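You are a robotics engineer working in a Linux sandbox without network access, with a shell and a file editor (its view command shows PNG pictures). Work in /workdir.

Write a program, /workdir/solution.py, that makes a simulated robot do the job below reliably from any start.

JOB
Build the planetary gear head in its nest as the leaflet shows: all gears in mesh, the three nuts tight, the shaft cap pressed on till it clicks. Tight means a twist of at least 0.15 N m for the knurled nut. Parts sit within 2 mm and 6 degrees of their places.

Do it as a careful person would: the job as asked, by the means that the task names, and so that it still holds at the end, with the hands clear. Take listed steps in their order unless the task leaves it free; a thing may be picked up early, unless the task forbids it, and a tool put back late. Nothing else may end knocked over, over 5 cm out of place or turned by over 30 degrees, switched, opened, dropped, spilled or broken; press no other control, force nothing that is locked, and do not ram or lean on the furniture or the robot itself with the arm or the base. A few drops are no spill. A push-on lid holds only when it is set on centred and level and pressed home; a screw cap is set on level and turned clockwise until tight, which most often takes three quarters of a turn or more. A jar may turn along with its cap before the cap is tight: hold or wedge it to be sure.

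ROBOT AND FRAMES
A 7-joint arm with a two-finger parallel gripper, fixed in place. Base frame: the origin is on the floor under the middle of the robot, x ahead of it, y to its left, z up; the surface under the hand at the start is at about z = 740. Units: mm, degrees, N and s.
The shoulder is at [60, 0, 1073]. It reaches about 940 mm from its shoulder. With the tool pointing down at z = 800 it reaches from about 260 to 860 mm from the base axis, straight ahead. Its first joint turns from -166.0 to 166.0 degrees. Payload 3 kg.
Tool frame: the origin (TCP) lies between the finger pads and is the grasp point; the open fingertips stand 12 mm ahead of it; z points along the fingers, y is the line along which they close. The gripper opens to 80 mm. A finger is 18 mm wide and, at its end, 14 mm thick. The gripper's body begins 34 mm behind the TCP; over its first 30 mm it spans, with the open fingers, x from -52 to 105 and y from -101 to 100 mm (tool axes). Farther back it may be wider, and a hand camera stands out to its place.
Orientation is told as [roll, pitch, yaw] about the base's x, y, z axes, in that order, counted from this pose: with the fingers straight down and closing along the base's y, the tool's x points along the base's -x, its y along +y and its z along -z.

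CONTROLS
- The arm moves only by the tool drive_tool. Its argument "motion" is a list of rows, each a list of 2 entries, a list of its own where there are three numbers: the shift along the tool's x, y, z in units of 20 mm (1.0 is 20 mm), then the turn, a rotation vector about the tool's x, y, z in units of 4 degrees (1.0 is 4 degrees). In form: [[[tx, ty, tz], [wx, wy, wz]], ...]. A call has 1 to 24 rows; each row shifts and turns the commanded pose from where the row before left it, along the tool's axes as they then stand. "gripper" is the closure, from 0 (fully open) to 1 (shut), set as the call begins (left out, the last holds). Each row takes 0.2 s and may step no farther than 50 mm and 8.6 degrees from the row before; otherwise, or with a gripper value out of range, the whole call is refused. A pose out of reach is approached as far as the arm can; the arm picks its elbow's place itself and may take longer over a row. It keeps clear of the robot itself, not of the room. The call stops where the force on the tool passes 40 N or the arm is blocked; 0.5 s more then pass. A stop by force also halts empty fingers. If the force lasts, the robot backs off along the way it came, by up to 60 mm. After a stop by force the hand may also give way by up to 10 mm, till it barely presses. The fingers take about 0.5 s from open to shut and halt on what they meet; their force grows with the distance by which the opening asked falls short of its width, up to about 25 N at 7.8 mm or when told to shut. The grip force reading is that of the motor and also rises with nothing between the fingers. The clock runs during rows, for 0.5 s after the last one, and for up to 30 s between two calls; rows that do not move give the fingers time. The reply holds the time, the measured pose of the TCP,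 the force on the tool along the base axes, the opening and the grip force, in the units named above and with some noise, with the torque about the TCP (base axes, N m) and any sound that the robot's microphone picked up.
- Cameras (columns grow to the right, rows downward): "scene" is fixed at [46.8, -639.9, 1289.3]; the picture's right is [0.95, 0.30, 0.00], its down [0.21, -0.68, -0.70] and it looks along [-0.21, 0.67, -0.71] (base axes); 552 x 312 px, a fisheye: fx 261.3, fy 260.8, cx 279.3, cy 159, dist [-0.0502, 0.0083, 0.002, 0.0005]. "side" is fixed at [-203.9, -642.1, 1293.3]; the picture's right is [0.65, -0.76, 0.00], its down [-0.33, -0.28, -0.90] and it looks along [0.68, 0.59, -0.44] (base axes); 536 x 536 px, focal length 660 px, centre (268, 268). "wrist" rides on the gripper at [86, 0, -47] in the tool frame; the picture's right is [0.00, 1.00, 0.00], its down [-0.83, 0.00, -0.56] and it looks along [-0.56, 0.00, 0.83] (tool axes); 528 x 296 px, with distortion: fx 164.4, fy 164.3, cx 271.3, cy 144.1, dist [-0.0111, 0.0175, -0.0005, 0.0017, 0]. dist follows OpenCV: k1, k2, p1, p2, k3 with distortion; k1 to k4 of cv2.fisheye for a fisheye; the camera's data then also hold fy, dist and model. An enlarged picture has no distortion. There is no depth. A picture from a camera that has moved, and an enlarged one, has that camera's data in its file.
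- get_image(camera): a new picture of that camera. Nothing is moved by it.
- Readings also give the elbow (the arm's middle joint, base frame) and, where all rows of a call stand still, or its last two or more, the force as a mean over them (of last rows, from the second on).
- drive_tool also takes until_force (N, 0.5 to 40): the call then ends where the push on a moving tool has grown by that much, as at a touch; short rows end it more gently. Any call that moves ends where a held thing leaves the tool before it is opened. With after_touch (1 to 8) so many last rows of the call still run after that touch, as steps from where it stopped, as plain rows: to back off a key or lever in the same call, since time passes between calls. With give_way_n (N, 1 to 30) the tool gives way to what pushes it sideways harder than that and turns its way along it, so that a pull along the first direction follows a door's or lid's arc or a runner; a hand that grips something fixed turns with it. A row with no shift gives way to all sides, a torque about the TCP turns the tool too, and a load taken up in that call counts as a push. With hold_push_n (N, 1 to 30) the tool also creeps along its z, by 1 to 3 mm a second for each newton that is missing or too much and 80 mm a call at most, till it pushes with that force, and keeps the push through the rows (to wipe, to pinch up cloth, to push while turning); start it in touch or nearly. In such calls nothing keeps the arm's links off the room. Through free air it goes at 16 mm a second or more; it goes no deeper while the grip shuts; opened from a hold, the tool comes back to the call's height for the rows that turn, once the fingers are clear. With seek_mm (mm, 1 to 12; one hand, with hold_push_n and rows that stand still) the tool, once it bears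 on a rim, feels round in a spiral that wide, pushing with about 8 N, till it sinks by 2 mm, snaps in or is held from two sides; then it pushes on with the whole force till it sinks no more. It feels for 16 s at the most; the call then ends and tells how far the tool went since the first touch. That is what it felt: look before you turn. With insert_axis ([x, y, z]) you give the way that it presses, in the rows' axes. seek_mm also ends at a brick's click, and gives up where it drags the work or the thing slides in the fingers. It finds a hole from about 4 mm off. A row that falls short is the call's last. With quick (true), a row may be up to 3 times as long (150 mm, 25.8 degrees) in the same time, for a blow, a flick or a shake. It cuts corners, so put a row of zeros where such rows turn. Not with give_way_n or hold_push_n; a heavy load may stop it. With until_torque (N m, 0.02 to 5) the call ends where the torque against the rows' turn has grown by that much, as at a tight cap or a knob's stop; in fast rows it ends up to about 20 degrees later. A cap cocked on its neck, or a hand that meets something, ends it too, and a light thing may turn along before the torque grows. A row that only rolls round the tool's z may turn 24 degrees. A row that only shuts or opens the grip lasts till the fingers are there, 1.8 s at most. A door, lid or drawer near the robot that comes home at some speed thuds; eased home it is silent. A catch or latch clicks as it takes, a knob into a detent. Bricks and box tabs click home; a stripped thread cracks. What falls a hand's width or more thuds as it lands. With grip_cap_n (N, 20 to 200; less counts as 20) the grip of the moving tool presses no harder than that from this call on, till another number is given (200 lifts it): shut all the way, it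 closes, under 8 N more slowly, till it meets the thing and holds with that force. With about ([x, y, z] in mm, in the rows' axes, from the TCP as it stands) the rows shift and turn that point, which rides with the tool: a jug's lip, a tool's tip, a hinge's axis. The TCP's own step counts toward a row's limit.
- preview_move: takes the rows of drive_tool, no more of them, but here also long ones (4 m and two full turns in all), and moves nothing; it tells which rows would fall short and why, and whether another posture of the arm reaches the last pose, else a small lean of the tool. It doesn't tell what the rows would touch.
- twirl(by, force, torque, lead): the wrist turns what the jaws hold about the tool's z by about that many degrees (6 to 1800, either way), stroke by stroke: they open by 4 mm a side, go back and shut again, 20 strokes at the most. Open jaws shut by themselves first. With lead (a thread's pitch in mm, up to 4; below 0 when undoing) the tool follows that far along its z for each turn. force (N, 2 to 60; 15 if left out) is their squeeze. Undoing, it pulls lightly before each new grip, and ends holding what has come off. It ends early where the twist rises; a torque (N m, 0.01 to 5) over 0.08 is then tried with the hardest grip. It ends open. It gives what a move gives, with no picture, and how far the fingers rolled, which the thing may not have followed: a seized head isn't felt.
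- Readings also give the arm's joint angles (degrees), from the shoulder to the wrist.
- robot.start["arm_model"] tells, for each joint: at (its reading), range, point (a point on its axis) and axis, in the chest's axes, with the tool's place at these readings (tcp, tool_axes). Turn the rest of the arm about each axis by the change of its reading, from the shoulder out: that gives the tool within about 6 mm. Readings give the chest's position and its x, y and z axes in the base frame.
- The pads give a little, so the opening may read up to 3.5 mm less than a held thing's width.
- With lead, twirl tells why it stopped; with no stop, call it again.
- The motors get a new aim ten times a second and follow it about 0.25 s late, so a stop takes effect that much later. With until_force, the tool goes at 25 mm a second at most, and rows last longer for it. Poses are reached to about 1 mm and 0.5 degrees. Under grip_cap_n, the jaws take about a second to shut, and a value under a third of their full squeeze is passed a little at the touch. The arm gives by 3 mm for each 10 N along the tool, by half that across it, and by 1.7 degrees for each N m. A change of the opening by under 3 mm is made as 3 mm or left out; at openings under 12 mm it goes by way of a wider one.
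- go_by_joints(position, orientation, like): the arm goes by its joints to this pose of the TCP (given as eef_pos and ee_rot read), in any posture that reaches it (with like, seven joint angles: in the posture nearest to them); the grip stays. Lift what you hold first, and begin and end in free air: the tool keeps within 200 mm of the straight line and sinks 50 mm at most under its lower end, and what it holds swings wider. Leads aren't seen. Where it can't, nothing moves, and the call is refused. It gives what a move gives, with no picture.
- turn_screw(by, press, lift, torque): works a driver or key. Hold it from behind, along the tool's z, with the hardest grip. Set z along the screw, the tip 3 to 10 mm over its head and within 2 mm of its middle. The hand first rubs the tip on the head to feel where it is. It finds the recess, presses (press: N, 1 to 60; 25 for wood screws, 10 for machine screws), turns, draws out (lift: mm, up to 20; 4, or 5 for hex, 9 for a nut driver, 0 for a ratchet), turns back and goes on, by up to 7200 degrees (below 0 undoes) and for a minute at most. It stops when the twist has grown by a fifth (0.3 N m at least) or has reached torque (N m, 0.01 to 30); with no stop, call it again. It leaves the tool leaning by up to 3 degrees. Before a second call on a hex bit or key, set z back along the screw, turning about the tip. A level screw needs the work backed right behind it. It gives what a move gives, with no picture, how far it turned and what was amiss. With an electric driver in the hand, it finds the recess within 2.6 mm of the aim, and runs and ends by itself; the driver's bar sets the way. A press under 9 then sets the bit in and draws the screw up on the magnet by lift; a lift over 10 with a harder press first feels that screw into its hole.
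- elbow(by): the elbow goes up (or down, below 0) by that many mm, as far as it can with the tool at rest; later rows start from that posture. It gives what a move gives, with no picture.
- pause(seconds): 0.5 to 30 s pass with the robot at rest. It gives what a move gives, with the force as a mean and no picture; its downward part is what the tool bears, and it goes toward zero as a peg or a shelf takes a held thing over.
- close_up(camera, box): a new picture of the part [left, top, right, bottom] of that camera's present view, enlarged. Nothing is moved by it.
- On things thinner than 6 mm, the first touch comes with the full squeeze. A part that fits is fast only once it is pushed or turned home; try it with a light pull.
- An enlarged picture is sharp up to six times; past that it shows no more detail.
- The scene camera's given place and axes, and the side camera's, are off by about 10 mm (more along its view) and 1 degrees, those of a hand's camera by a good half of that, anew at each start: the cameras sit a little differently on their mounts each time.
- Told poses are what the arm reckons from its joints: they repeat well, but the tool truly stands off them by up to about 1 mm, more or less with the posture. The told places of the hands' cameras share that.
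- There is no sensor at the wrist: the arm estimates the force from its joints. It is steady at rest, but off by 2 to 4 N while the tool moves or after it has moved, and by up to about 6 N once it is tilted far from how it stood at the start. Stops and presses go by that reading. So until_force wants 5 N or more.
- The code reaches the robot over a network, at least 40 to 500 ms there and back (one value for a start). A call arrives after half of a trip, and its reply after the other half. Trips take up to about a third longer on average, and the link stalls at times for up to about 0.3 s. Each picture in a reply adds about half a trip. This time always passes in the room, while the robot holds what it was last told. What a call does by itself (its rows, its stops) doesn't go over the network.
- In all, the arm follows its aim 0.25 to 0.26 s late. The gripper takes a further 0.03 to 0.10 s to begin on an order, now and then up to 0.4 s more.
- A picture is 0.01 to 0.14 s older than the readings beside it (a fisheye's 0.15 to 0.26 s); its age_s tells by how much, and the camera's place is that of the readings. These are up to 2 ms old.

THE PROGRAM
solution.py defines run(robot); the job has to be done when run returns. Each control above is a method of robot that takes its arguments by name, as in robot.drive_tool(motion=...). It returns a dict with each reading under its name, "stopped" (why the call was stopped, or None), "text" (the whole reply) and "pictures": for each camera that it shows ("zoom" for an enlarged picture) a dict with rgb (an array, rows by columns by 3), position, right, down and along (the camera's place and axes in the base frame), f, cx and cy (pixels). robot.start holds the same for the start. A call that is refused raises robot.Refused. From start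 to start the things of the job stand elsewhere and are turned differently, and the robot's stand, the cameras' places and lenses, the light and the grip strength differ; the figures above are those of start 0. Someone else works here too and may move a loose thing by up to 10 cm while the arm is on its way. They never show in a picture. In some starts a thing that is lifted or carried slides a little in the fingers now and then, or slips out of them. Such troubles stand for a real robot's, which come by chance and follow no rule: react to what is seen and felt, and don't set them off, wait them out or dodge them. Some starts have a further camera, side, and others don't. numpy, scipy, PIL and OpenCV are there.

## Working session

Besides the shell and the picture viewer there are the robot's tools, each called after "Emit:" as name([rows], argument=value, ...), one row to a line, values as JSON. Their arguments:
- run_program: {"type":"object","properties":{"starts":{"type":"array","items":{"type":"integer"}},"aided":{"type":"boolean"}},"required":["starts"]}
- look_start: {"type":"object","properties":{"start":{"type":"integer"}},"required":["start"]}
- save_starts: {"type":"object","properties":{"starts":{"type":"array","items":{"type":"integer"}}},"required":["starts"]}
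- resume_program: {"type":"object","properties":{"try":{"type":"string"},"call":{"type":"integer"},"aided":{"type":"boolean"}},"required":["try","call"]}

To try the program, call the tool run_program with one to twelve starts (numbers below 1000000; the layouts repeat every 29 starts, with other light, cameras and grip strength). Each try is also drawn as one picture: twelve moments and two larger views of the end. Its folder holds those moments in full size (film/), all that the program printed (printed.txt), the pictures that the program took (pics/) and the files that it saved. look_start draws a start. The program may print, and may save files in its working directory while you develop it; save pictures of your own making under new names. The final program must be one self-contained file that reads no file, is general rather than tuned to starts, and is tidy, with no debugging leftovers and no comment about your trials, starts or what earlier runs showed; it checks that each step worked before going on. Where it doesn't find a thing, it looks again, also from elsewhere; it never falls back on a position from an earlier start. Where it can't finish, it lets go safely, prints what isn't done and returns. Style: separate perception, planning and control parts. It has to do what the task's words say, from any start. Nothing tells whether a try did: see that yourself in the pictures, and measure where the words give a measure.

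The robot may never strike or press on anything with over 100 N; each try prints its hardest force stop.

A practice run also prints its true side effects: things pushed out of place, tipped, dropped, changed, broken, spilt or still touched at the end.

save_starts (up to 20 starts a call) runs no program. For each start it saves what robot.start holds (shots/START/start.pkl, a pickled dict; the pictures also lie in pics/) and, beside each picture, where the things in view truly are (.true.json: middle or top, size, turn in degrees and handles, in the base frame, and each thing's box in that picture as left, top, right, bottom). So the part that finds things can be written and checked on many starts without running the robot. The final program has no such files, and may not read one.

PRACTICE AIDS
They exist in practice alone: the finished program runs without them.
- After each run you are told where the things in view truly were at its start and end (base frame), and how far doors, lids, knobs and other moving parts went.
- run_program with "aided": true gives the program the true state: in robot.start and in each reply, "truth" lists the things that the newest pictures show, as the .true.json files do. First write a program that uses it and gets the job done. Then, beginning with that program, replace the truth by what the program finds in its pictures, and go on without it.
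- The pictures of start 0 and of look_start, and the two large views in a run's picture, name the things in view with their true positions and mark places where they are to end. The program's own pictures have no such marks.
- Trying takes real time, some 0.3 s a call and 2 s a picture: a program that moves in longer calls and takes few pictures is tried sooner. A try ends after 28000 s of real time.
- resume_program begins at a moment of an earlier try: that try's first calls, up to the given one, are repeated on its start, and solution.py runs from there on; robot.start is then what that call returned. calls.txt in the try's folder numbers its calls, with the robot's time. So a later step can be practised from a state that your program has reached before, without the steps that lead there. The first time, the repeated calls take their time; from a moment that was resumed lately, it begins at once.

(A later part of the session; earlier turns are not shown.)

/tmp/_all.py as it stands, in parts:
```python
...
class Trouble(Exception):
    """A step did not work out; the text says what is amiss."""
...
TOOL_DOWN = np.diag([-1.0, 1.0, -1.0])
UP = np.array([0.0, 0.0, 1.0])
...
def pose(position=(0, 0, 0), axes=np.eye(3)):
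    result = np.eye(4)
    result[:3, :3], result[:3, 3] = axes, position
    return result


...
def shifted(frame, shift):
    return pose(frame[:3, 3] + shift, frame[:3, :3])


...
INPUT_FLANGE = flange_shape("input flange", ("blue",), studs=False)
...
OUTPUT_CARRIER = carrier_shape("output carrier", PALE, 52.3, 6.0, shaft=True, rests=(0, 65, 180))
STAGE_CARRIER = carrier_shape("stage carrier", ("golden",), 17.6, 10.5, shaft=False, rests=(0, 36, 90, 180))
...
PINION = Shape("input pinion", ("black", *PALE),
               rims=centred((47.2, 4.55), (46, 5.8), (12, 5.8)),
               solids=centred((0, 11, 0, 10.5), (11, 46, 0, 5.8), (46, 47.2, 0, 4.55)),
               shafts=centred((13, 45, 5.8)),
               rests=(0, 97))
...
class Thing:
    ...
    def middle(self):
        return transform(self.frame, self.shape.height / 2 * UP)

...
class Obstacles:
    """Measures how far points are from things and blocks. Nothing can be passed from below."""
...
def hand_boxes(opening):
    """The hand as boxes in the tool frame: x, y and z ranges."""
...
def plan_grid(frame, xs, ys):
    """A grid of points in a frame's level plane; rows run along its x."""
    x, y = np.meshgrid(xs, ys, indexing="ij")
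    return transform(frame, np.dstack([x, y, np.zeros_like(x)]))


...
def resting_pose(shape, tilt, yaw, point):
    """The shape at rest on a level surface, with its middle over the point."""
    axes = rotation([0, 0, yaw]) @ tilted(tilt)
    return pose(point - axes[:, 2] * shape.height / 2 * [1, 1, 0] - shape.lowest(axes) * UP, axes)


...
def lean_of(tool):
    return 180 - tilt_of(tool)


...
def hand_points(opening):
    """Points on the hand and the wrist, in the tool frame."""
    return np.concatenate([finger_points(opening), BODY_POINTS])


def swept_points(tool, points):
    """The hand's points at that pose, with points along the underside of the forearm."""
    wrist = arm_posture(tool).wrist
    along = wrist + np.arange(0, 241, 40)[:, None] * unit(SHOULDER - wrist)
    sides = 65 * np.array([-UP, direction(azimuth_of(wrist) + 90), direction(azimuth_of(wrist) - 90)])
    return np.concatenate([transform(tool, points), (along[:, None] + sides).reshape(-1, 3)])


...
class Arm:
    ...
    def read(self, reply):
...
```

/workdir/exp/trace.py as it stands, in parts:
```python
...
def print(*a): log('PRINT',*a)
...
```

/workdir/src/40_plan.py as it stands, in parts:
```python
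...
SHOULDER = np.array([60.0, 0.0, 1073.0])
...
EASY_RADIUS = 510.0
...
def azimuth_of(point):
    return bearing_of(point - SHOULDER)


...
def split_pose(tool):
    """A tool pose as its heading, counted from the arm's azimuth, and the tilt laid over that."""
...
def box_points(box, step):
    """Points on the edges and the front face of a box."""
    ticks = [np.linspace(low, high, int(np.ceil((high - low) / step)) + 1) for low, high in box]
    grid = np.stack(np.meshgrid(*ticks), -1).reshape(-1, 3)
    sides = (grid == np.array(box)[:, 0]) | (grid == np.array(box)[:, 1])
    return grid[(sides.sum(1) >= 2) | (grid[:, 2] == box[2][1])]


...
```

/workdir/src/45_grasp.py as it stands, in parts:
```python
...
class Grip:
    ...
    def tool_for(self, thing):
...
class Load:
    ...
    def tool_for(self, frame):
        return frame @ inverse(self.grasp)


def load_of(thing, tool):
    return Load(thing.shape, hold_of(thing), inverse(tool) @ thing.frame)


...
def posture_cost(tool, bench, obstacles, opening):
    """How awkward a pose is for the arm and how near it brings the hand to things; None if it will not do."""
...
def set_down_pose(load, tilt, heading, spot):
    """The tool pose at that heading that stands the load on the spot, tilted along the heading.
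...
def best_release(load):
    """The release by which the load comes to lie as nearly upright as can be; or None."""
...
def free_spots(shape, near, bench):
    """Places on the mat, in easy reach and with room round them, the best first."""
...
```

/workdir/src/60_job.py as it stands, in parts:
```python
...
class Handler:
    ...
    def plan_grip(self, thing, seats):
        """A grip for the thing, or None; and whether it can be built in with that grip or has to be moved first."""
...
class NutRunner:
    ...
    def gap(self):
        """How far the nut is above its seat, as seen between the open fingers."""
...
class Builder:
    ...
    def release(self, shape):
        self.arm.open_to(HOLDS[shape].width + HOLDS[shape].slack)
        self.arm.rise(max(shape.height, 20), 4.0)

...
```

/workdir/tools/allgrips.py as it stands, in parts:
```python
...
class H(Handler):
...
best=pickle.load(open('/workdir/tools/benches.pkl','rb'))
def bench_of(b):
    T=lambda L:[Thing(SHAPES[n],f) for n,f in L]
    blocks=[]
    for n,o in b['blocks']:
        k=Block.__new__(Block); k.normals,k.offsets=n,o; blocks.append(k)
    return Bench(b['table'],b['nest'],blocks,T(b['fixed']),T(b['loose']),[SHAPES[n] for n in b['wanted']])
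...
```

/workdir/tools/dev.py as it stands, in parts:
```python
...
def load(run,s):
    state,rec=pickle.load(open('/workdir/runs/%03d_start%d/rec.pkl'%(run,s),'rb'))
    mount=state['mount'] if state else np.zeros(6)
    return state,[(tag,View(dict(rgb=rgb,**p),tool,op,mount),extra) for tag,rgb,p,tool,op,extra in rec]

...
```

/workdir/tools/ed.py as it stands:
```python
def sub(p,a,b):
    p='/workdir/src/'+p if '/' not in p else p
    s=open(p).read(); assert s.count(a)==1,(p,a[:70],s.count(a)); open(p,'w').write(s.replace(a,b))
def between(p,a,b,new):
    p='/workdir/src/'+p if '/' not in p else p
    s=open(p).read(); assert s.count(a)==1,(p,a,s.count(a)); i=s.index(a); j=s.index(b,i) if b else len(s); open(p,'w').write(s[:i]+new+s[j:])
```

```bash
cd /workdir && cp -r src old/src_f && cat > /tmp/e1.py <<'EOF'
exec(open('/workdir/tools/ed.py').read())
between('40_plan.py','def box_points(box, step):','@cache\ndef hand_points','''def box_points(box, step, flanks=False):
    """Points on the edges and the front face of a box, and if asked for on its flanks too."""
    ticks = [np.linspace(low, high, int(np.ceil((high - low) / step)) + 1) for low, high in box]
    grid = np.stack(np.meshgrid(*ticks), -1).reshape(-1, 3)
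    sides = (grid == np.array(box)[:, 0]) | (grid == np.array(box)[:, 1])
    return grid[(sides.sum(1) >= 2) | (grid[:, 2] == box[2][1]) | (sides[:, :2].any(1) & flanks)]


@cache
def finger_points(opening):
    return np.concatenate([box_points(box, 4) for box in hand_boxes(opening)[:6]])


WRIST_BOX = ((-55, 55), (-55, 55), (-290, -130))
BODY_POINTS = np.concatenate([box_points(box, 6) for box in hand_boxes(0)[6:7] + hand_boxes(0)[10:]]
                             + [box_points(box, 11, flanks=True) for box in hand_boxes(0)[7:10] + [WRIST_BOX]])


''')
between('45_grasp.py','def free_spots','def plan_rough_grip','''def free_spots(shape, near, bench):
    """Places on the mat, in easy reach and with room round them, the best first."""
    spots = plan_grid(bench.nest, np.arange(-150, 200, 20.0), np.arange(-500, 501, 20.0)).reshape(-1, 3)
    spots = spots[np.abs(np.linalg.norm((spots - SHOULDER)[:, :2], axis=1) - EASY_RADIUS) < 130]
    rooms = [np.linalg.norm((spots - thing.middle)[:, :2], axis=1) - thing.shape.radius - thing.shape.height / 3
             for thing in bench.fixed + bench.loose]
    rooms += [[block.gap(spot[None]) - 50 for spot in spots] for block in bench.blocks]
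    room = np.min(rooms, axis=0) - shape.radius
    order = np.argsort(np.linalg.norm(spots - near, axis=1) / 20 - np.minimum(room, 60))
    return spots[order[room[order] > 5]]


def plan_set_down(load, release, start, bench):
    """The tool pose that has the load ready for that release, on a free place of the mat."""
    opening, obstacles, options = load.hold.width + load.hold.gap, bench.obstacles(), []
    for spot in free_spots(load.shape, start[:3, 3], bench)[::3]:
        for heading in azimuth_of(spot) + np.arange(-105, 196, 15):
            tool = set_down_pose(load, release.tilt, heading, spot + release.height * UP)
            costs = [posture_cost(shifted(tool, -back * tool[:3, 2]), bench, obstacles, opening)
                     for back in {0, release.back_off}]
            if None not in costs:
                options.append((max(costs) + abs(split_pose(tool)[0] - split_pose(start)[0]) / 90, tool))
        if any(cost < 8 for cost, _ in options):
            break
    if not options:
        raise Trouble("there is no free place to set the part down")
    return min(options, key=lambda option: option[0])[1]


''')
EOF
python3 /tmp/e1.py && cat tools/allgrips.py | head -50; cat tools/dev.py | head -30
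```

```text
exec(open('/workdir/tools/dev.py').read())
class H(Handler):
    def __init__(s,b): s.bench=b
best=pickle.load(open('/workdir/tools/benches.pkl','rb'))
def bench_of(b):
    T=lambda L:[Thing(SHAPES[n],f) for n,f in L]
    blocks=[]
    for n,o in b['blocks']:
        k=Block.__new__(Block); k.normals,k.offsets=n,o; blocks.append(k)
    return Bench(b['table'],b['nest'],blocks,T(b['fixed']),T(b['loose']),[SHAPES[n] for n in b['wanted']])
def simulate(b,out):
    h=H(b); pins=None
    def take(t,seats):
        g,ready=h.plan_grip(t,seats)
        try: look_pose(t.hull(),heading_of(g.tool_for(t)) if g else azimuth_of(t.middle),max(150,t.top-b.table+120),b)
        except Trouble: out.append('NOLOOK '+t.shape.name)
        rough=not g and lies_tilted(t.frame) and plan_rough_grip(t,b)
        if rough:
            L=replace(load_of(t,rough[1]),askew=True); b.loose.remove(t); b.loose.append(L.at(plan_set_down(L,Release(),rough[1],b))); out.append('ROUGH %s %d'%(t.shape.name,rough[0])); return False
        if not g:
            d=plan_drag(t,b); o,tool,sh=d.opening,d.tool,d.shift; t.frame=shifted(t.frame,sh); out.append('DRAG %s open %d lean %d heading %d stretch %d gap %.1f body %d'%(t.shape.name,o,lean_of(tool),heading_of(tool)-azimuth_of(tool[:3,3]),stretch_of(tool),b.obstacles(without=t).gap(swept_points(tool,hand_points(o))),body_height(tool)-b.table)); return False
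        tool=g.tool_for(t); L=load_of(t,tool); b.loose.remove(t)
        if ready: return L
        sd=plan_set_down(L,best_release(L),tool,b); st=L.at(sd); rest=L.shape.falls_to(tilt_of(st.frame))
        yaw=bearing_of(st.frame[:3,2]) if 0<rest<180 else yaw_of(st.frame)
        b.loose.append(Thing(L.shape,resting_pose(L.shape,rest,yaw,np.array([*st.middle[:2],b.table]))))
        out.append('move %s(%d,lean %d->%d)'%(t.shape.name,tilt_of(t.frame),g.lean,rest)); return False
    for step in STEPS:
        for _ in range(6):
            w=[t for t in b.loose if overhangs_nest(t,b)]
            if w: take(w[0],[])
        seats=seats_of(step,b.base,pins)
        for _ in range(7):
            c=[t for t in b.loose if t.shape is step.shape]
            if not c: out.append('(no %s)'%step.shape.name); L=None; break
            L=take(min(c,key=lambda t:(tilt_of(t.frame)>10,level_distance(t.middle,b.nest[:3,3]))),seats)
            if L: break
        else: out.append('NEVER '+step.shape.name)
        seat=best_seat(L,seats,b.obstacles())[1] if L else seats[0]
        if step.shape in (OUTPUT_CARRIER,STAGE_CARRIER): pins=upright(transform(seat,HOLDS[step.shape].top*UP),yaw_of(seat))
        b.fixed.append(Thing(step.shape,seat)); b.wanted.remove(step.shape)
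if __name__=='__main__':
  for k,(src_,d) in sorted(best.items()):
    out=[]
    try: simulate(bench_of(d),out)
    except Trouble as e: out.append('TROUBLE %s'%e)
    print(k,'; '.join(out),flush=True)
import glob, json, pickle, os, sys, time
src=''.join(open(f).read() for f in sorted(glob.glob('/workdir/src/*.py')))
open('/tmp/_all.py','w').write(src)
exec(compile(src,'/tmp/_all.py','exec'))
np.set_printoptions(precision=2,suppress=True,linewidth=170)
def old_view(e,mount=np.zeros(6)):
    return View(e[1],pose(e[2],e[3]),e[5] if len(e)>5 else 80,mount)
def overlay(view,items,sc=1.0,blockers=(),crop=None):
    im=cv2.resize(view.rgb,None,fx=sc,fy=sc,interpolation=cv2.INTER_CUBIC)
    for shape,frame in items:
        p,t=outline(shape,frame,view,blockers)
        for q in view.project(transform(frame,p)):
            q=((q+0.5)*sc-0.5).round().astype(int)
            if 0<=q[0]<im.shape[1]-1 and 0<=q[1]<im.shape[0]-1: im[q[1]:q[1]+(2 if sc>1.4 else 1),q[0]:q[0]+(2 if sc>1.4 else 1)]=(255,0,0)
    return im
def label(im,text):
    im=np.ascontiguousarray(im); cv2.putText(im,text,(3,13),0,0.45,(0,0,0),3); cv2.putText(im,text,(3,13),0,0.45,(255,255,0),1); return im
def grid(ims,cols,out='/workdir/view/a.png'):
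    H=max(i.shape[0] for i in ims); W=max(i.shape[1] for i in ims)
    o=[cv2.copyMakeBorder(i,0,H-i.shape[0],0,W-i.shape[1],0) for i in ims]
    while len(o)%cols: o.append(np.zeros_like(o[0]))
    cv2.imwrite(out,np.vstack([np.hstack(o[i:i+cols]) for i in range(0,len(o),cols)])[...,::-1])
def describe(f): return '[%.2f %.2f %.2f] yaw %.1f tilt %.1f'%(*f[:3,3],yaw_of(f),tilt_of(f))
def load(run,s):
    state,rec=pickle.load(open('/workdir/runs/%03d_start%d/rec.pkl'%(run,s),'rb'))
    mount=state['mount'] if state else np.zeros(6)
    return state,[(tag,View(dict(rgb=rgb,**p),tool,op,mount),extra) for tag,rgb,p,tool,op,extra in rec]

SHAPES={s.name:s for s in list(globals().values()) if isinstance(s,Shape)}
class Rec: pass
```

```bash
cd /workdir && cat > tools/chains2.py <<'EOF'
_n=__name__; __name__='x'
exec(open('/workdir/tools/allgrips.py').read()); __name__=_n
from multiprocessing import Pool
def job(k):
    out=[]
    for shape,rest in ((STAGE_CARRIER,180),(INPUT_FLANGE,180),(OUTPUT_CARRIER,64)):
        b=bench_of(best[k][1]); t0=time.time()
        c=[t for t in b.loose if t.shape is shape]
        if not c: continue
        b.loose.remove(c[0]); t=Thing(shape,resting_pose(shape,rest,20,np.array([*c[0].middle[:2],b.table]))); b.loose.append(t)
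        g,_=H(b).plan_grip(t,[])
        if not g: out.append(shape.name[:5]+' NOGRIP'); continue
        tool=g.tool_for(t); L=load_of(t,tool); b.loose.remove(t); r=best_release(L)
        try:
            sd=plan_set_down(L,r,tool,b)
            out.append('%s rest %d lean %d gap %.0f cost %.1f (%.0fs)'%(shape.name[:5],r.rest,lean_of(sd),b.obstacles().gap(swept_points(sd,hand_points(60))),posture_cost(sd,b,b.obstacles(),60) or -1,time.time()-t0))
        except Trouble as e: out.append(shape.name[:5]+' NOPLACE')
    return '%d %s'%(k,'; '.join(out))
print(len(BODY_POINTS))
b=bench_of(best[15][1]); tool=pose([533.8,286.8,793.3],Rotation.from_euler('xyz',[-1.4,84.2,-44.9],degrees=True).as_matrix()@TOOL_DOWN)
print(Obstacles([t for t in b.loose if t.shape is PINION]).gap(swept_points(tool,hand_points(60))))
with Pool(2) as p:
    for o in p.imap(job,[int(a) for a in sys.argv[1:]] or sorted(best)): print(o,flush=True)
EOF
time python3 tools/chains2.py
```

```text
2053
-1.6068850979733673
0 stage rest 0 lean 78 gap 15 cost 0.6 (1s); input rest 0 lean 86 gap 6 cost 6.2 (0s); outpu rest 0 lean 38 gap 30 cost 2.2 (1s)
1 stage rest 0 lean 78 gap 19 cost 0.7 (1s); input rest 0 lean 82 gap 23 cost 0.2 (0s); outpu rest 0 lean 63 gap 30 cost 0.2 (1s)
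2 stage rest 0 lean 78 gap 30 cost 1.7 (1s); input rest 0 lean 82 gap 30 cost 1.8 (0s); outpu rest 0 lean 63 gap 21 cost 0.6 (1s)
3 stage rest 0 lean 77 gap 30 cost 0.6 (1s); input rest 0 lean 82 gap 30 cost 1.8 (0s); outpu rest 0 lean 63 gap 30 cost 0.5 (1s)
4 stage rest 0 lean 78 gap 14 cost 0.5 (1s); input rest 0 lean 82 gap 30 cost 1.7 (1s); outpu NOGRIP
5 stage rest 0 lean 78 gap 13 cost 0.3 (1s); input rest 0 lean 82 gap 30 cost 1.8 (0s); outpu rest 0 lean 38 gap 19 cost 2.1 (0s)
6 stage rest 0 lean 78 gap 10 cost 0.3 (1s); input rest 0 lean 86 gap 30 cost 1.5 (0s); outpu rest 0 lean 74 gap 30 cost 0.3 (1s)
7 stage rest 0 lean 78 gap 30 cost 1.7 (1s); input rest 0 lean 86 gap 30 cost 1.6 (1s); outpu rest 0 lean 38 gap 30 cost 2.0 (1s)
8 stage rest 0 lean 77 gap 13 cost 1.4 (1s); input rest 180 lean 18 gap 30 cost 0.2 (0s); outpu rest 65 lean 7 gap 30 cost 0.1 (0s)
9 stage rest 0 lean 77 gap 11 cost 1.5 (2s); input rest 0 lean 82 gap 15 cost 0.3 (0s); outpu rest 0 lean 64 gap 30 cost 0.2 (0s)
10 stage rest 0 lean 77 gap 13 cost 0.7 (1s); input rest 0 lean 86 gap 30 cost 1.7 (0s); outpu rest 0 lean 46 gap 30 cost 2.5 (0s)
11 stage rest 0 lean 78 gap 24 cost 0.3 (6s); input rest 0 lean 82 gap 30 cost 1.8 (1s); outpu rest 0 lean 63 gap 16 cost 0.2 (1s)
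12 stage rest 0 lean 78 gap 16 cost 1.4 (1s); input rest 0 lean 82 gap 10 cost 0.7 (0s); outpu rest 0 lean 63 gap 30 cost 0.2 (1s)
13 stage rest 0 lean 78 gap 13 cost 1.4 (1s); input rest 0 lean 86 gap 21 cost 1.8 (1s); outpu rest 0 lean 63 gap 26 cost 0.7 (0s)
14 stage rest 0 lean 77 gap 21 cost 0.6 (1s); input rest 0 lean 86 gap 19 cost 1.5 (0s); outpu rest 0 lean 63 gap 30 cost 0.6 (1s)
15 stage rest 0 lean 78 gap 11 cost 1.5 (1s); input rest 0 lean 82 gap 30 cost 1.6 (0s); outpu NOGRIP
16 stage rest 0 lean 78 gap 16 cost 0.6 (1s); input rest 0 lean 82 gap 6 cost 5.9 (1s); outpu rest 0 lean 64 gap 11 cost 0.2 (1s)
17 stage rest 0 lean 78 gap 11 cost 1.5 (2s); input rest 0 lean 86 gap 30 cost 1.5 (1s); outpu rest 0 lean 38 gap 19 cost 2.5 (1s)
18 stage rest 0 lean 78 gap 30 cost 0.3 (1s); input rest 0 lean 86 gap 12 cost 1.5 (0s); outpu rest 0 lean 63 gap 23 cost 0.6 (0s)
19 stage rest 0 lean 78 gap 10 cost 0.9 (1s); input rest 0 lean 86 gap 30 cost 1.8 (0s); outpu rest 0 lean 63 gap 30 cost 0.2 (1s)
20 stage rest 0 lean 78 gap 15 cost 1.0 (1s); input NOGRIP; outpu rest 0 lean 63 gap 30 cost 0.4 (0s)
21 stage rest 180 lean 44 gap 30 cost 0.1 (2s); input rest 0 lean 82 gap 30 cost 1.8 (0s); outpu NOGRIP
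22 stage rest 0 lean 78 gap 30 cost 0.4 (1s); input rest 0 lean 82 gap 10 cost 0.9 (1s); outpu rest 0 lean 89 gap 30 cost 0.4 (0s)
23 stage rest 0 lean 78 gap 15 cost 1.6 (1s); input rest 0 lean 86 gap 27 cost 1.5 (0s); outpu NOGRIP
24 stage rest 0 lean 78 gap 24 cost 0.6 (1s); input rest 0 lean 86 gap 30 cost 1.6 (0s); outpu rest 0 lean 63 gap 30 cost 0.6 (0s)
25 stage rest 0 lean 78 gap 10 cost 0.7 (1s); input rest 0 lean 90 gap 6 cost 5.9 (1s); outpu rest 0 lean 63 gap 22 cost 0.5 (1s)
26 stage rest 0 lean 78 gap 10 cost 0.7 (1s); input rest 0 lean 82 gap 20 cost 1.4 (1s); outpu rest 0 lean 63 gap 30 cost 0.3 (1s)
28 stage rest 0 lean 78 gap 16 cost 0.9 (1s); input rest 0 lean 82 gap 30 cost 1.4 (1s); outpu rest 0 lean 63 gap 30 cost 0.2 (1s)
real	0m39.060s
user	1m11.201s
sys	0m3.526s
```

```bash
cd /workdir && cat tools/drops.py; python3 tools/drops.py 2>&1 | tail -50 | cut -c1-200
```

```text
import glob,re,sys,numpy as np
for f in sorted(glob.glob('/workdir/runs/0[2-9]*_start*/out.txt')):
    if int(f.split('/')[-2][:3])<int(sys.argv[1]): continue
    L=open(f).read().split('\n'); nest=None; last=None; tg=None; step=''
    for i,l in enumerate(L):
        m=re.match(r'  cal .*\] \[([-\d.]+) ([-\d.]+) [\d.]+\] yaw',l)
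        if m: nest=np.array([float(m[1]),float(m[2])])
        if l.startswith('==== STEP'): step=l[10:].split(' call')[0]
        m=re.match(r' +[#.](\d+) .* t(\d+) \[([^\]]*)\]',l)
        if m:
            last=(int(m[1]),int(m[2]),np.array(m[3].split(),float))
            if 'gripp=1 ' in l: tg=last
        if l.startswith('PRINT') and 'slipped' in l and nest is not None:
            print(f.split('/')[-2],step,'call',last[0],'dt',last[1]-tg[1],'to nest %.0f'%np.linalg.norm(last[2][:2]-nest),'z',last[2][2],'from %.0f'%np.linalg.norm(tg[2][:2]-nest))
Traceback (most recent call last):
  File "/workdir/tools/drops.py", line 3, in <module>
    if int(f.split('/')[-2][:3])<int(sys.argv[1]): continue
                                     ~~~~~~~~^^^
IndexError: list index out of range
```

```bash
cd /workdir && cat src/10_shapes.py
```

```text
# ======================================================================================
# The shapes of the parts (each in its own frame: z along its axis, zero at its foot)
# ======================================================================================

STUD_CIRCLE, STUD_TOP, STUD_PITCH = 44.5, 72.5, 1.0
UPPER_HUB_TOP = 76.0
PIN_CIRCLE = 20.25
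NEST_TOP, NEST_RADIUS = 34.0, 56.0
PLATE_TOP, PLATE_HALF = 6.0, 67.0
PLANET_TEETH, SUN_TEETH, RING_TEETH = 15, 12, 42
PALE = ("matt", "shiny")


@dataclass(eq=False)
class Shape:
    name: str
    colours: tuple
    rims: list                                  # circular edges: x, y, z, radius
    solids: list                                # tubes: x, y, bottom, top, bore radius, radius
    shafts: list = field(default_factory=list)  # cylinders seen in outline: x, y, bottom, top, radius
    period: int = 0                             # it looks the same after this turn; 0 if round
    rests: tuple = (0,)                         # the tilts at which it comes to rest on a table
    reversible: bool = False                    # either of its faces may be the upper one

    @property
    def keyed(self):
        """Whether its outline tells how it is turned."""
        return self.period >= 120

    @property
    def radius(self):
        return max(np.hypot(s[0], s[1]) + s[5] for s in self.solids)

    @property
    def height(self):
        return max(s[3] for s in self.solids)

    def lowest(self, axes):
        """The height of the lowest point over the shape's origin, when it is turned so."""
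        return min(axes[2] @ (x, y, z) - radius * np.hypot(*axes[2, :2])
                   for x, y, bottom, top, _, radius in self.solids for z in (bottom, top))

    @cached_property
    def weight_heights(self):
        """For each whole degree of tilt, how high its centre of mass is when it touches a table."""
        volumes = [(radius ** 2 - bore ** 2) * (top - bottom) for _, _, bottom, top, bore, radius in self.solids]
        centre = np.average([(solid[2] + solid[3]) / 2 for solid in self.solids], weights=volumes)
        return [centre * np.cos(np.radians(tilt)) - self.lowest(tilted(tilt)) for tilt in range(181)]

    def falls_to(self, tilt):
        """The rest that it finds when it is let go on a table at that tilt."""
        tilt, heights = int(np.clip(round(tilt), 0, 180)), self.weight_heights
        while (lower := min((tilt, max(tilt - 1, 0), min(tilt + 1, 180)), key=heights.__getitem__)) != tilt:
            tilt = lower
        return min(self.rests, key=lambda rest: abs(rest - tilt))


def tilted(tilt):
    """The axes of a shape that is tilted towards x; lying, it has one of its three lugs or pins on top."""
    return rotation([0, tilt, 0]) @ rotation([0, 0, 180 if 0 < tilt < 180 else 0])


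def both_faces(height, *rims):
    """Rims of the upper face, given by depth and radius, and their like on the lower face."""
    return [(z, radius) for depth, radius in rims for z in (height - depth, depth)]


def centred(*rows):
    return [(0.0, 0.0, *row) for row in rows]


def around(circle, *rows, count=3, phase=0.0):
    """The rows repeated at even steps round a circle."""
    places = circle * direction(phase + np.arange(count) * 360 / count)
    return [(x, y, *row) for x, y, _ in places for row in rows]


def nest_shape():
    pins = [dict(phase=side * 13.8) for side in (-1, 1)]
    return Shape(
        "nest", ("blue",),
        rims=(around(83.44, (6.9, 4.0), count=4, phase=45) + centred((33.0, 56.0), (32.6, 6.3))
              + [rim for pin in pins for rim in around(45.77, (39.4, 3.0), **pin)]),
        solids=(centred((PLATE_TOP, NEST_TOP, 6.3, NEST_RADIUS), (0, PLATE_TOP, 0, PLATE_HALF))
                + around(60, (0, PLATE_TOP, 0, 26), count=4, phase=45)
                + around(81, (0, PLATE_TOP, 0, 12), count=4, phase=45)
                + [solid for pin in pins for solid in around(45.77, (34, 39.4, 0, 3), **pin)]),
        period=360)


def flange_shape(name, colours, studs):
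    lug_rims = [(7.7, 7.5)] + ([(STUD_TOP, 1.5)] if studs else [(8.0, 4.3), (7.0, 3.1)])
    return Shape(
        name, colours,
        rims=(centred((7.7, 38), (0.5, 38), (18, 19.5), (18, 17.2), (17, 16.2), (11, 16.2))
              + around(STUD_CIRCLE, *lug_rims)),
        solids=(centred((0, 8, 7.5, 38), (8, 17.6, 16.2, 20))
                + around(STUD_CIRCLE, (0, 8, 0 if studs else 3.1, 7.5))
                + (around(STUD_CIRCLE, (8, STUD_TOP, 0, 3)) if studs else [])),
        shafts=around(STUD_CIRCLE, (12, 68, 2.9)) if studs else [],
        period=120, rests=(0, 101) if studs else (0, 90, 180))


def ring_shape(name, colours, height):
    return Shape(
        name, colours,
        rims=(centred(*both_faces(height, (0.3, 38), (0, 33.4)))
              + around(STUD_CIRCLE, *both_faces(height, (0.3, 7.5), (0, 4.3), (1, 3.1)))),
        solids=(centred((0, height, 33.4, 38), (2, height - 2, 31, 34))
                + around(STUD_CIRCLE, (0, height, 3.1, 7.5))),
        shafts=centred((1, height - 1, 38)) + around(STUD_CIRCLE, (1, height - 1, 7.5)),
        period=120, rests=(0, 90), reversible=True)


def carrier_shape(name, colours, plate, foot_radius, shaft, rests):
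    return Shape(
        name, colours,
        rims=(centred((plate, 27.4), (plate - 0.6, 28), (plate - 5.2, 28))
              + around(PIN_CIRCLE, (plate + 11.6, 1.8), (plate + 10.4, 3), (plate, 3))
              + centred((0, 4.7 if shaft else 7.1))),
        solids=(centred((plate - 5.5, plate - 0.6, 0, 28), (plate - 0.6, plate, 0, 27.4), (0, plate - 5, 0, foot_radius))
                + around(PIN_CIRCLE, (plate, plate + 10.4, 0, 3), (plate, plate + 11.6, 0, 1.8))),
        shafts=around(PIN_CIRCLE, (plate + 1, plate + 10, 3)) + (centred((1, plate - 6, 6)) if shaft else []),
        period=120, rests=rests)


def planet_shape(name, colours):
    return Shape(
        name, colours,
        rims=centred(*both_faces(12, (0, 9.35), (0, 3.9), (0.8, 3.05))),
        solids=centred((0.8, 11.2, 3.05, 9.35), (0, 12, 3.9, 9.35), (2, 10, 9, 11.5)),
        period=360 // PLANET_TEETH, rests=(0, 90), reversible=True)


NEST = nest_shape()
OUTPUT_FLANGE = flange_shape("output flange", PALE, studs=True)
INPUT_FLANGE = flange_shape("input flange", ("blue",), studs=False)
TALL_RING = ring_shape("tall ring gear", ("black",), 31.0)
SHORT_RING = ring_shape("short ring gear", PALE, 19.0)
OUTPUT_CARRIER = carrier_shape("output carrier", PALE, 52.3, 6.0, shaft=True, rests=(0, 65, 180))
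STAGE_CARRIER = carrier_shape("stage carrier", ("golden",), 17.6, 10.5, shaft=False, rests=(0, 36, 90, 180))
STEEL_PLANET = planet_shape("steel planet gear", ("shiny",))
NYLON_PLANET = planet_shape("nylon planet gear", ("matt",))
BEARING = Shape("bearing", ("partly blue",),
                rims=centred(*both_faces(9.8, (0.1, 13.05), (0.1, 8.25), (0.6, 16), (0.6, 6))),
                solids=centred((0.6, 9.2, 6, 16), (0, 9.8, 7, 15)),
                shafts=centred((1, 9, 16)),
                rests=(0, 90), reversible=True)
PINION = Shape("input pinion", ("black", *PALE),
               rims=centred((47.2, 4.55), (46, 5.8), (12, 5.8)),
               solids=centred((0, 11, 0, 10.5), (11, 46, 0, 5.8), (46, 47.2, 0, 4.55)),
               shafts=centred((13, 45, 5.8)),
               rests=(0, 97))
NUT = Shape("knurled nut", ("golden",),
            rims=centred((16, 9.25), (15.8, 3.1), (6.2, 9.6), (0.2, 6.5), (0.2, 3.1)),
            solids=centred((0, 6, 3, 6.5), (6, 15, 3, 10), (15, 16, 3.1, 9.25)),
            shafts=centred((7.5, 14.5, 9.9), (0.5, 5.5, 6.5)),
            rests=(0, 60, 90, 180))
CAP = Shape("shaft cap", ("golden",),
            rims=centred((13.7, 7.26), (12.45, 8.54), (0, 8.54), (0, 6.3)),
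            solids=centred((0, 11, 6, 8.54), (11, 12.45, 0, 8.54), (12.45, 13.7, 0, 7.26)),
            shafts=centred((1, 11.5, 8.54)),
            rests=(0, 90, 180))
HOLDER = Shape("holder", PALE,
               rims=centred((52.2, 14.5), (52.2, 7.4), (51.1, 6.3)) + around(25, (6.2, 4), count=2),
               solids=(centred((0, 52.2, 6.3, 14.5)) + around(13, (0, 6, 0, 18.5), count=2)
                       + around(27.3, (0, 6, 0, 7.5), count=2, phase=26) + around(27.3, (0, 6, 0, 7.5), count=2, phase=-26)),
               shafts=centred((8, 51, 14.5)),
               period=180)
PINS = Shape("carrier's pins", PALE,
             rims=around(PIN_CIRCLE, (11.6, 1.8), (10.4, 3), (0, 3)),
             solids=around(PIN_CIRCLE, (0, 10.4, 0, 3), (10.4, 11.6, 0, 1.8)),
             shafts=around(PIN_CIRCLE, (1, 10, 3)),
             period=120)


@dataclass(eq=False)
class Thing:
    shape: Shape
    frame: np.ndarray

    @property
    def position(self):
        return self.frame[:3, 3]

    @property
    def middle(self):
        return transform(self.frame, self.shape.height / 2 * UP)

    @property
    def floor(self):
        """The height of its lowest point."""
        return self.position[2] + self.shape.lowest(self.frame[:3, :3])

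    @property
    def top(self):
        """The height of its highest point."""
        return self.position[2] - self.shape.lowest(-self.frame[:3, :3])

    def reversed(self):
        return Thing(self.shape, self.frame @ pose(self.shape.height * UP, rotation([180, 0, 0])))

    def hull(self, margin=0.0):
        """Points round its foot and its top."""
        ring = (self.shape.radius + margin) * direction(np.arange(0, 360, 30))
        return transform(self.frame, np.concatenate([ring, ring + self.shape.height * UP]))

    def circles(self):
        """For each of its solids, points round the solid's two ends."""
        ring = direction(np.arange(0, 360, 15))
        return [transform(self.frame, [[x, y, z] + radius * ring for z in (bottom, top)])
                for x, y, bottom, top, _, radius in self.shape.solids]
```

```bash
cd /workdir && sed -n 60,290p src/20_view.py; cat src/30_camera.py
```

```text
        return self.centre + self.focal * (flat if self.lens is None else flat * self.stretch(flat))

    def stretch(self, flat):
        square = np.minimum((flat ** 2).sum(-1, keepdims=True), 4.0)
        return 1 + self.lens[0] * square + self.lens[1] * square ** 2

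    def ground(self, pixels, height):
        """Where the rays through the pixels meet a level plane."""
        flat = seen = (pixels - self.centre) / self.focal
        for _ in range(0 if self.lens is None else 5):
            flat = seen / self.stretch(flat)
        rays = np.concatenate([flat, np.ones_like(flat[..., :1])], -1) @ self.camera[:3, :3].T
        return self.eye + rays * (height - self.eye[2]) / np.minimum(rays[..., 2:], -0.05)

    def pixels(self):
        height, width = self.rgb.shape[:2]
        return np.dstack(np.meshgrid(np.arange(width), np.arange(height))).astype(float)

    def scale_at(self, point):
        """Pixels per mm at that point."""
        return self.focal[0] / np.linalg.norm(point - self.eye)

    def contains(self, pixels, margin=1):
        height, width = self.rgb.shape[:2]
        return np.all((pixels >= margin) & (pixels <= np.array([width, height]) - 1 - margin), -1)

    def sample(self, image, pixels):
        grid = pixels.reshape(-1, pixels.shape[-2], 2).astype(np.float32)
        values = cv2.remap(image, grid, None, cv2.INTER_LINEAR, borderMode=cv2.BORDER_REPLICATE)
        return values.reshape(pixels.shape[:-1] + image.shape[2:])

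    def behind_fingers(self, points, margin=0.6):
        to_tool = inverse(self.tool)
        eye = transform(to_tool, self.eye)
        ray = transform(to_tool, points) - eye
        ray = np.where(np.abs(ray) < 1e-6, 1e-6, ray)
        hidden = np.zeros(points.shape[:-1], bool)
        for box in hand_boxes(self.opening)[:7]:
            low, high = np.array(box).T + [[-margin], [margin]]
            first, second = (low - eye) / ray, (high - eye) / ray
            enters, leaves = np.minimum(first, second).max(-1), np.maximum(first, second).min(-1)
            hidden |= (enters < leaves) & (enters < 1) & (leaves > 0)
        return hidden

    def shows(self, points):
        return self.contains(self.project(points)) & ~self.behind_fingers(points)


RAY_STEPS = np.concatenate([np.arange(0.4, 4, 0.4), np.arange(4, 20, 1.2), np.arange(20, 110, 3.0)])


def behind_solids(solids, points, eye, slack=0.35):
    """Which points the solids hide from the eye; all in the solids' frame."""
    rays = points[:, None] + unit(eye - points)[:, None] * RAY_STEPS[:, None]
    hidden = np.zeros(len(points), bool)
    for x, y, bottom, top, bore, radius in solids:
        out = np.hypot(rays[..., 0] - x, rays[..., 1] - y)
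        inside = (rays[..., 2] > bottom + slack) & (rays[..., 2] < top - slack) & (out < radius - slack)
        hidden |= (inside & (out > bore + slack if bore else True)).any(1)
    return hidden


def outline(shape, frame, view, blockers=()):
    """Points on the edges of the shape that the view can see, and the edges' directions there."""
    eye = transform(inverse(frame), view.eye)
    points, tangents = [], []
    for x, y, z, radius in shape.rims:
        count = int(np.clip(8 + 3.2 * radius, 14, 96))
        angles = (np.arange(count) + 0.5) * 360 / count
        points.append([x, y, z] + radius * direction(angles))
        tangents.append(direction(angles + 90))
    for x, y, bottom, top, radius in shape.shafts:
        towards = np.array([eye[0] - x, eye[1] - y])
        if np.linalg.norm(towards) > 1.3 * radius:
            spread = np.degrees(np.arccos(radius / np.linalg.norm(towards)))
            for side in (-1, 1):
                foot = [x, y, 0] + radius * direction(bearing_of(towards) + side * spread)
                heights = np.linspace(bottom, top, int(np.clip((top - bottom) / 1.2, 2, 16)))
                points.append(foot + heights[:, None] * UP)
                tangents.append(np.tile(UP, (len(heights), 1)))
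    points, tangents = np.concatenate(points), np.concatenate(tangents)
    world = transform(frame, points)
    keep = view.shows(world) & ~behind_solids(shape.solids, points, eye)
    for other in blockers:
        to_other = inverse(other.frame)
        keep &= ~behind_solids(other.shape.solids, transform(to_other, world), transform(to_other, view.eye))
    return points[keep], tangents[keep]


def edge_normals(view, frame, points, tangents):
    """Where the points lie in the picture, and the directions across their edges."""
    pixels = view.project(transform(frame, points))
    along = unit(view.project(transform(frame, points + 0.1 * tangents)) - pixels)
    return pixels, along[..., ::-1] * [1, -1]


def find_edges(view, pixels, normals, reach):
    """The offset along each normal of the best edge within reach, and that edge's strength."""
    steps = np.arange(-reach - 1.5, reach + 1.51, 0.5)
    profile = view.sample(view.tone, pixels[:, None] + steps[:, None] * normals[:, None])
    slope, steps = np.linalg.norm(profile[:, 2:] - profile[:, :-2], axis=-1), steps[1:-1]
    before, middle, after = slope[:, :-2], slope[:, 1:-1], slope[:, 2:]
    peaks = (middle >= before) & (middle > after)
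    merit = np.sqrt(middle) * peaks * np.exp(-0.5 * (steps[1:-1] / reach) ** 2)
    best = (np.arange(len(pixels)), merit.argmax(1))
    curve = np.minimum(before[best] - 2 * middle[best] + after[best], -1e-6)
    offset = steps[1:-1][best[1]] + 0.25 * (before[best] - after[best]) / curve
    found = merit[best] > 0
    return np.where(found, offset, 0), middle[best] * found


def edge_weight(strength):
    return np.clip((strength - 2.0) / 8.0, 0, 1)


def search(shape, guesses, view, shifts, blur_mm, blockers=()):
    """Tries every guessed pose at every shift. Gives (score, pose) for each guess, best first."""
    edges = cv2.GaussianBlur(view.slopes, (0, 0), max(0.6, blur_mm * view.scale_at(guesses[0][:3, 3])))
    results = []
    for guess in guesses:
        points, tangents = outline(shape, guess, view, blockers)
        if len(points) < 12:
            continue
        normals = edge_normals(view, guess, points, tangents)[1]
        wanted = np.stack([normals[:, 0] ** 2 - normals[:, 1] ** 2, 2 * normals.prod(1)], -1)
        pixels = view.project(transform(guess, points) + shifts[:, None])
        scores = ((view.sample(edges, pixels) * wanted).sum(-1) * view.contains(pixels)).mean(1)
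        results.append((float(scores.max()), shifted(guess, shifts[scores.argmax()])))
    return sorted(results, key=lambda result: -result[0])


def shift_grid(reach, step, first=(1, 0, 0), second=(0, 1, 0)):
    steps = np.arange(-round(reach / step), round(reach / step) + 1) * step
    a, b = (grid.ravel() for grid in np.meshgrid(steps, steps))
    keep = np.hypot(a, b) <= reach + step / 2
    return a[keep, None] * np.array(first, float) + b[keep, None] * np.array(second, float)


def match_edges(shape, frame, view, reach_mm, blockers=()):
    """Pairs the shape's visible edge points with edges of the picture."""
    points, tangents = outline(shape, frame, view, blockers)
    if not len(points):
        return points, np.zeros((0, 2)), np.zeros((0, 2)), np.zeros(0)
    pixels, normals = edge_normals(view, frame, points, tangents)
    offset, strength = find_edges(view, pixels, normals, max(1.2, reach_mm * view.scale_at(frame[:3, 3])))
    return points, pixels + offset[:, None] * normals, normals, edge_weight(strength)


def edge_errors(frame, view, match):
    points, targets, normals, _ = match
    return ((view.project(transform(frame, points)) - targets) * normals).sum(1)


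def agreement(shape, frame, views, blockers=()):
    """The share of the shape's visible edge points that lie on an edge of the pictures."""
    hits = []
    for view in views:
        match = match_edges(shape, frame, view, 0.3, blockers)
        allowed = max(0.8, 0.22 * view.scale_at(frame[:3, 3]))
        hits.append(match[3] * (np.abs(edge_errors(frame, view, match)) < allowed))
    hits = np.concatenate(hits)
    return float(hits.sum() / max(len(hits), 25))


def refine(shape, frame, views, freedom, axes=np.eye(3), blockers=(), reaches=(1.2, 0.7, 0.4, 0.3, 0.3)):
    """Moves a pose onto the edges in the views. `freedom` tells how far it is expected to be off:
    three shifts and three turns along `axes`, about the middle of the shape's top."""
    freedom = np.maximum(np.asarray(freedom, float), 1e-6)
    pivot = pose(transform(frame, [0, 0, shape.height]), axes)
    rest = inverse(pivot) @ frame

    def moved(change):
        return pivot @ pose(change[:3], rotation(change[3:])) @ rest

    change = np.zeros(6)
    for reach in reaches:
        matches = [match_edges(shape, moved(change), view, reach, blockers) for view in views]
        weight = np.concatenate([match[3] for match in matches])
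        scale = np.concatenate([np.full(len(match[3]), view.scale_at(pivot[:3, 3]))
                                for view, match in zip(views, matches)])
        spread = np.maximum(0.35 * reach, 0.4 / scale)

        def errors(change):
            frame = moved(change)
            return np.concatenate([edge_errors(frame, *pair) for pair in zip(views, matches)]) / scale

        now = errors(change)
        slopes = np.stack([(errors(change + 0.01 * step) - now) / 0.01 for step in np.eye(6)], 1)
        step = np.zeros(6)
        for _ in range(6):
            trust = weight / (1 + ((now + slopes @ step) / spread) ** 2) / 0.5 ** 2
            step = -np.linalg.solve(slopes.T * trust @ slopes + np.diag(freedom ** -2),
                                    slopes.T @ (trust * now) + change / freedom ** 2)
        change = change + step
    return moved(change)


def calibrate(views, nest, mount):
    """Finds the camera's true mount and the nest's place together, from views of the nest.
    The nest's height is taken as given."""
    def nest_at(values):
        return upright([values[6], values[7], nest[2, 3]], values[8])

    values = np.concatenate([mount, nest[:2, 3], [yaw_of(nest)]])
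    spread = 3.0
    for round_ in range(5):
        matches = []
        for view in views:
            view.set_mount(values[:6])
            seen = nest_at(values)
            if round_ < 2:
                reach, depths = (18, range(-30, 31, 5)) if round_ == 0 else (4, [0])
                guesses = [shifted(seen, depth * view.camera[:3, 2]) for depth in depths]
                seen = search(NEST, guesses, view, shift_grid(reach, 1.0), 0.8)[0][1]
                seen = refine(NEST, seen, [view], [3, 3, 6, 1, 1, 2], reaches=(2.5, 2, 1.5, 1, 0.7))
            matches.append(match_edges(NEST, seen, view, 0.8 if round_ < 3 else 0.5))

        def errors(values):
            parts = [values[:3] / 20, values[3:6] / 2]
            for view, match in zip(views, matches):
                view.set_mount(values[:6])
                parts.append(edge_errors(nest_at(values), view, match) * match[3])
            return np.concatenate(parts)

        values = least_squares(errors, values, loss="soft_l1", f_scale=spread, max_nfev=12).x
        spread = max(0.3, spread / 3)
    for view in views:
        view.set_mount(values[:6])
    return values[:6], nest_at(values)



class Camera:
    """Takes the pictures of the wrist camera."""
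    SHARPEST = 6.0

    def __init__(self, robot, arm):
        self.robot, self.arm = robot, arm
        self.mount = np.zeros(6)
        self.model = self.whole()
        self.on_tool = inverse(arm.tool) @ self.model.told

    def view_of(self, picture):
        return View(picture, self.arm.tool, self.arm.opening, self.mount)

    def whole(self):
        return self.view_of(self.robot.get_image(camera="wrist")["pictures"]["wrist"])

    def part(self, box):
        reply = self.robot.close_up(camera="wrist", box=[float(side) for side in box])
        return self.view_of(reply["pictures"]["zoom"])

    def framing(self, points):
        """An enlarged picture that just holds the points."""
        self.model.told = self.arm.tool @ self.on_tool
        self.model.set_mount(self.mount)
        size = np.array(self.model.rgb.shape[1::-1], float)
        pixels = np.clip(self.model.project(points), 0, size)
        low, high = pixels.min(0), pixels.max(0)
        half = size / 2 * np.clip(((high - low) / size).max(), 1 / self.SHARPEST, 0.9)
        middle = np.clip((low + high) / 2, half, size - half)
        return self.part([*(middle - half), *(middle + half)])
```

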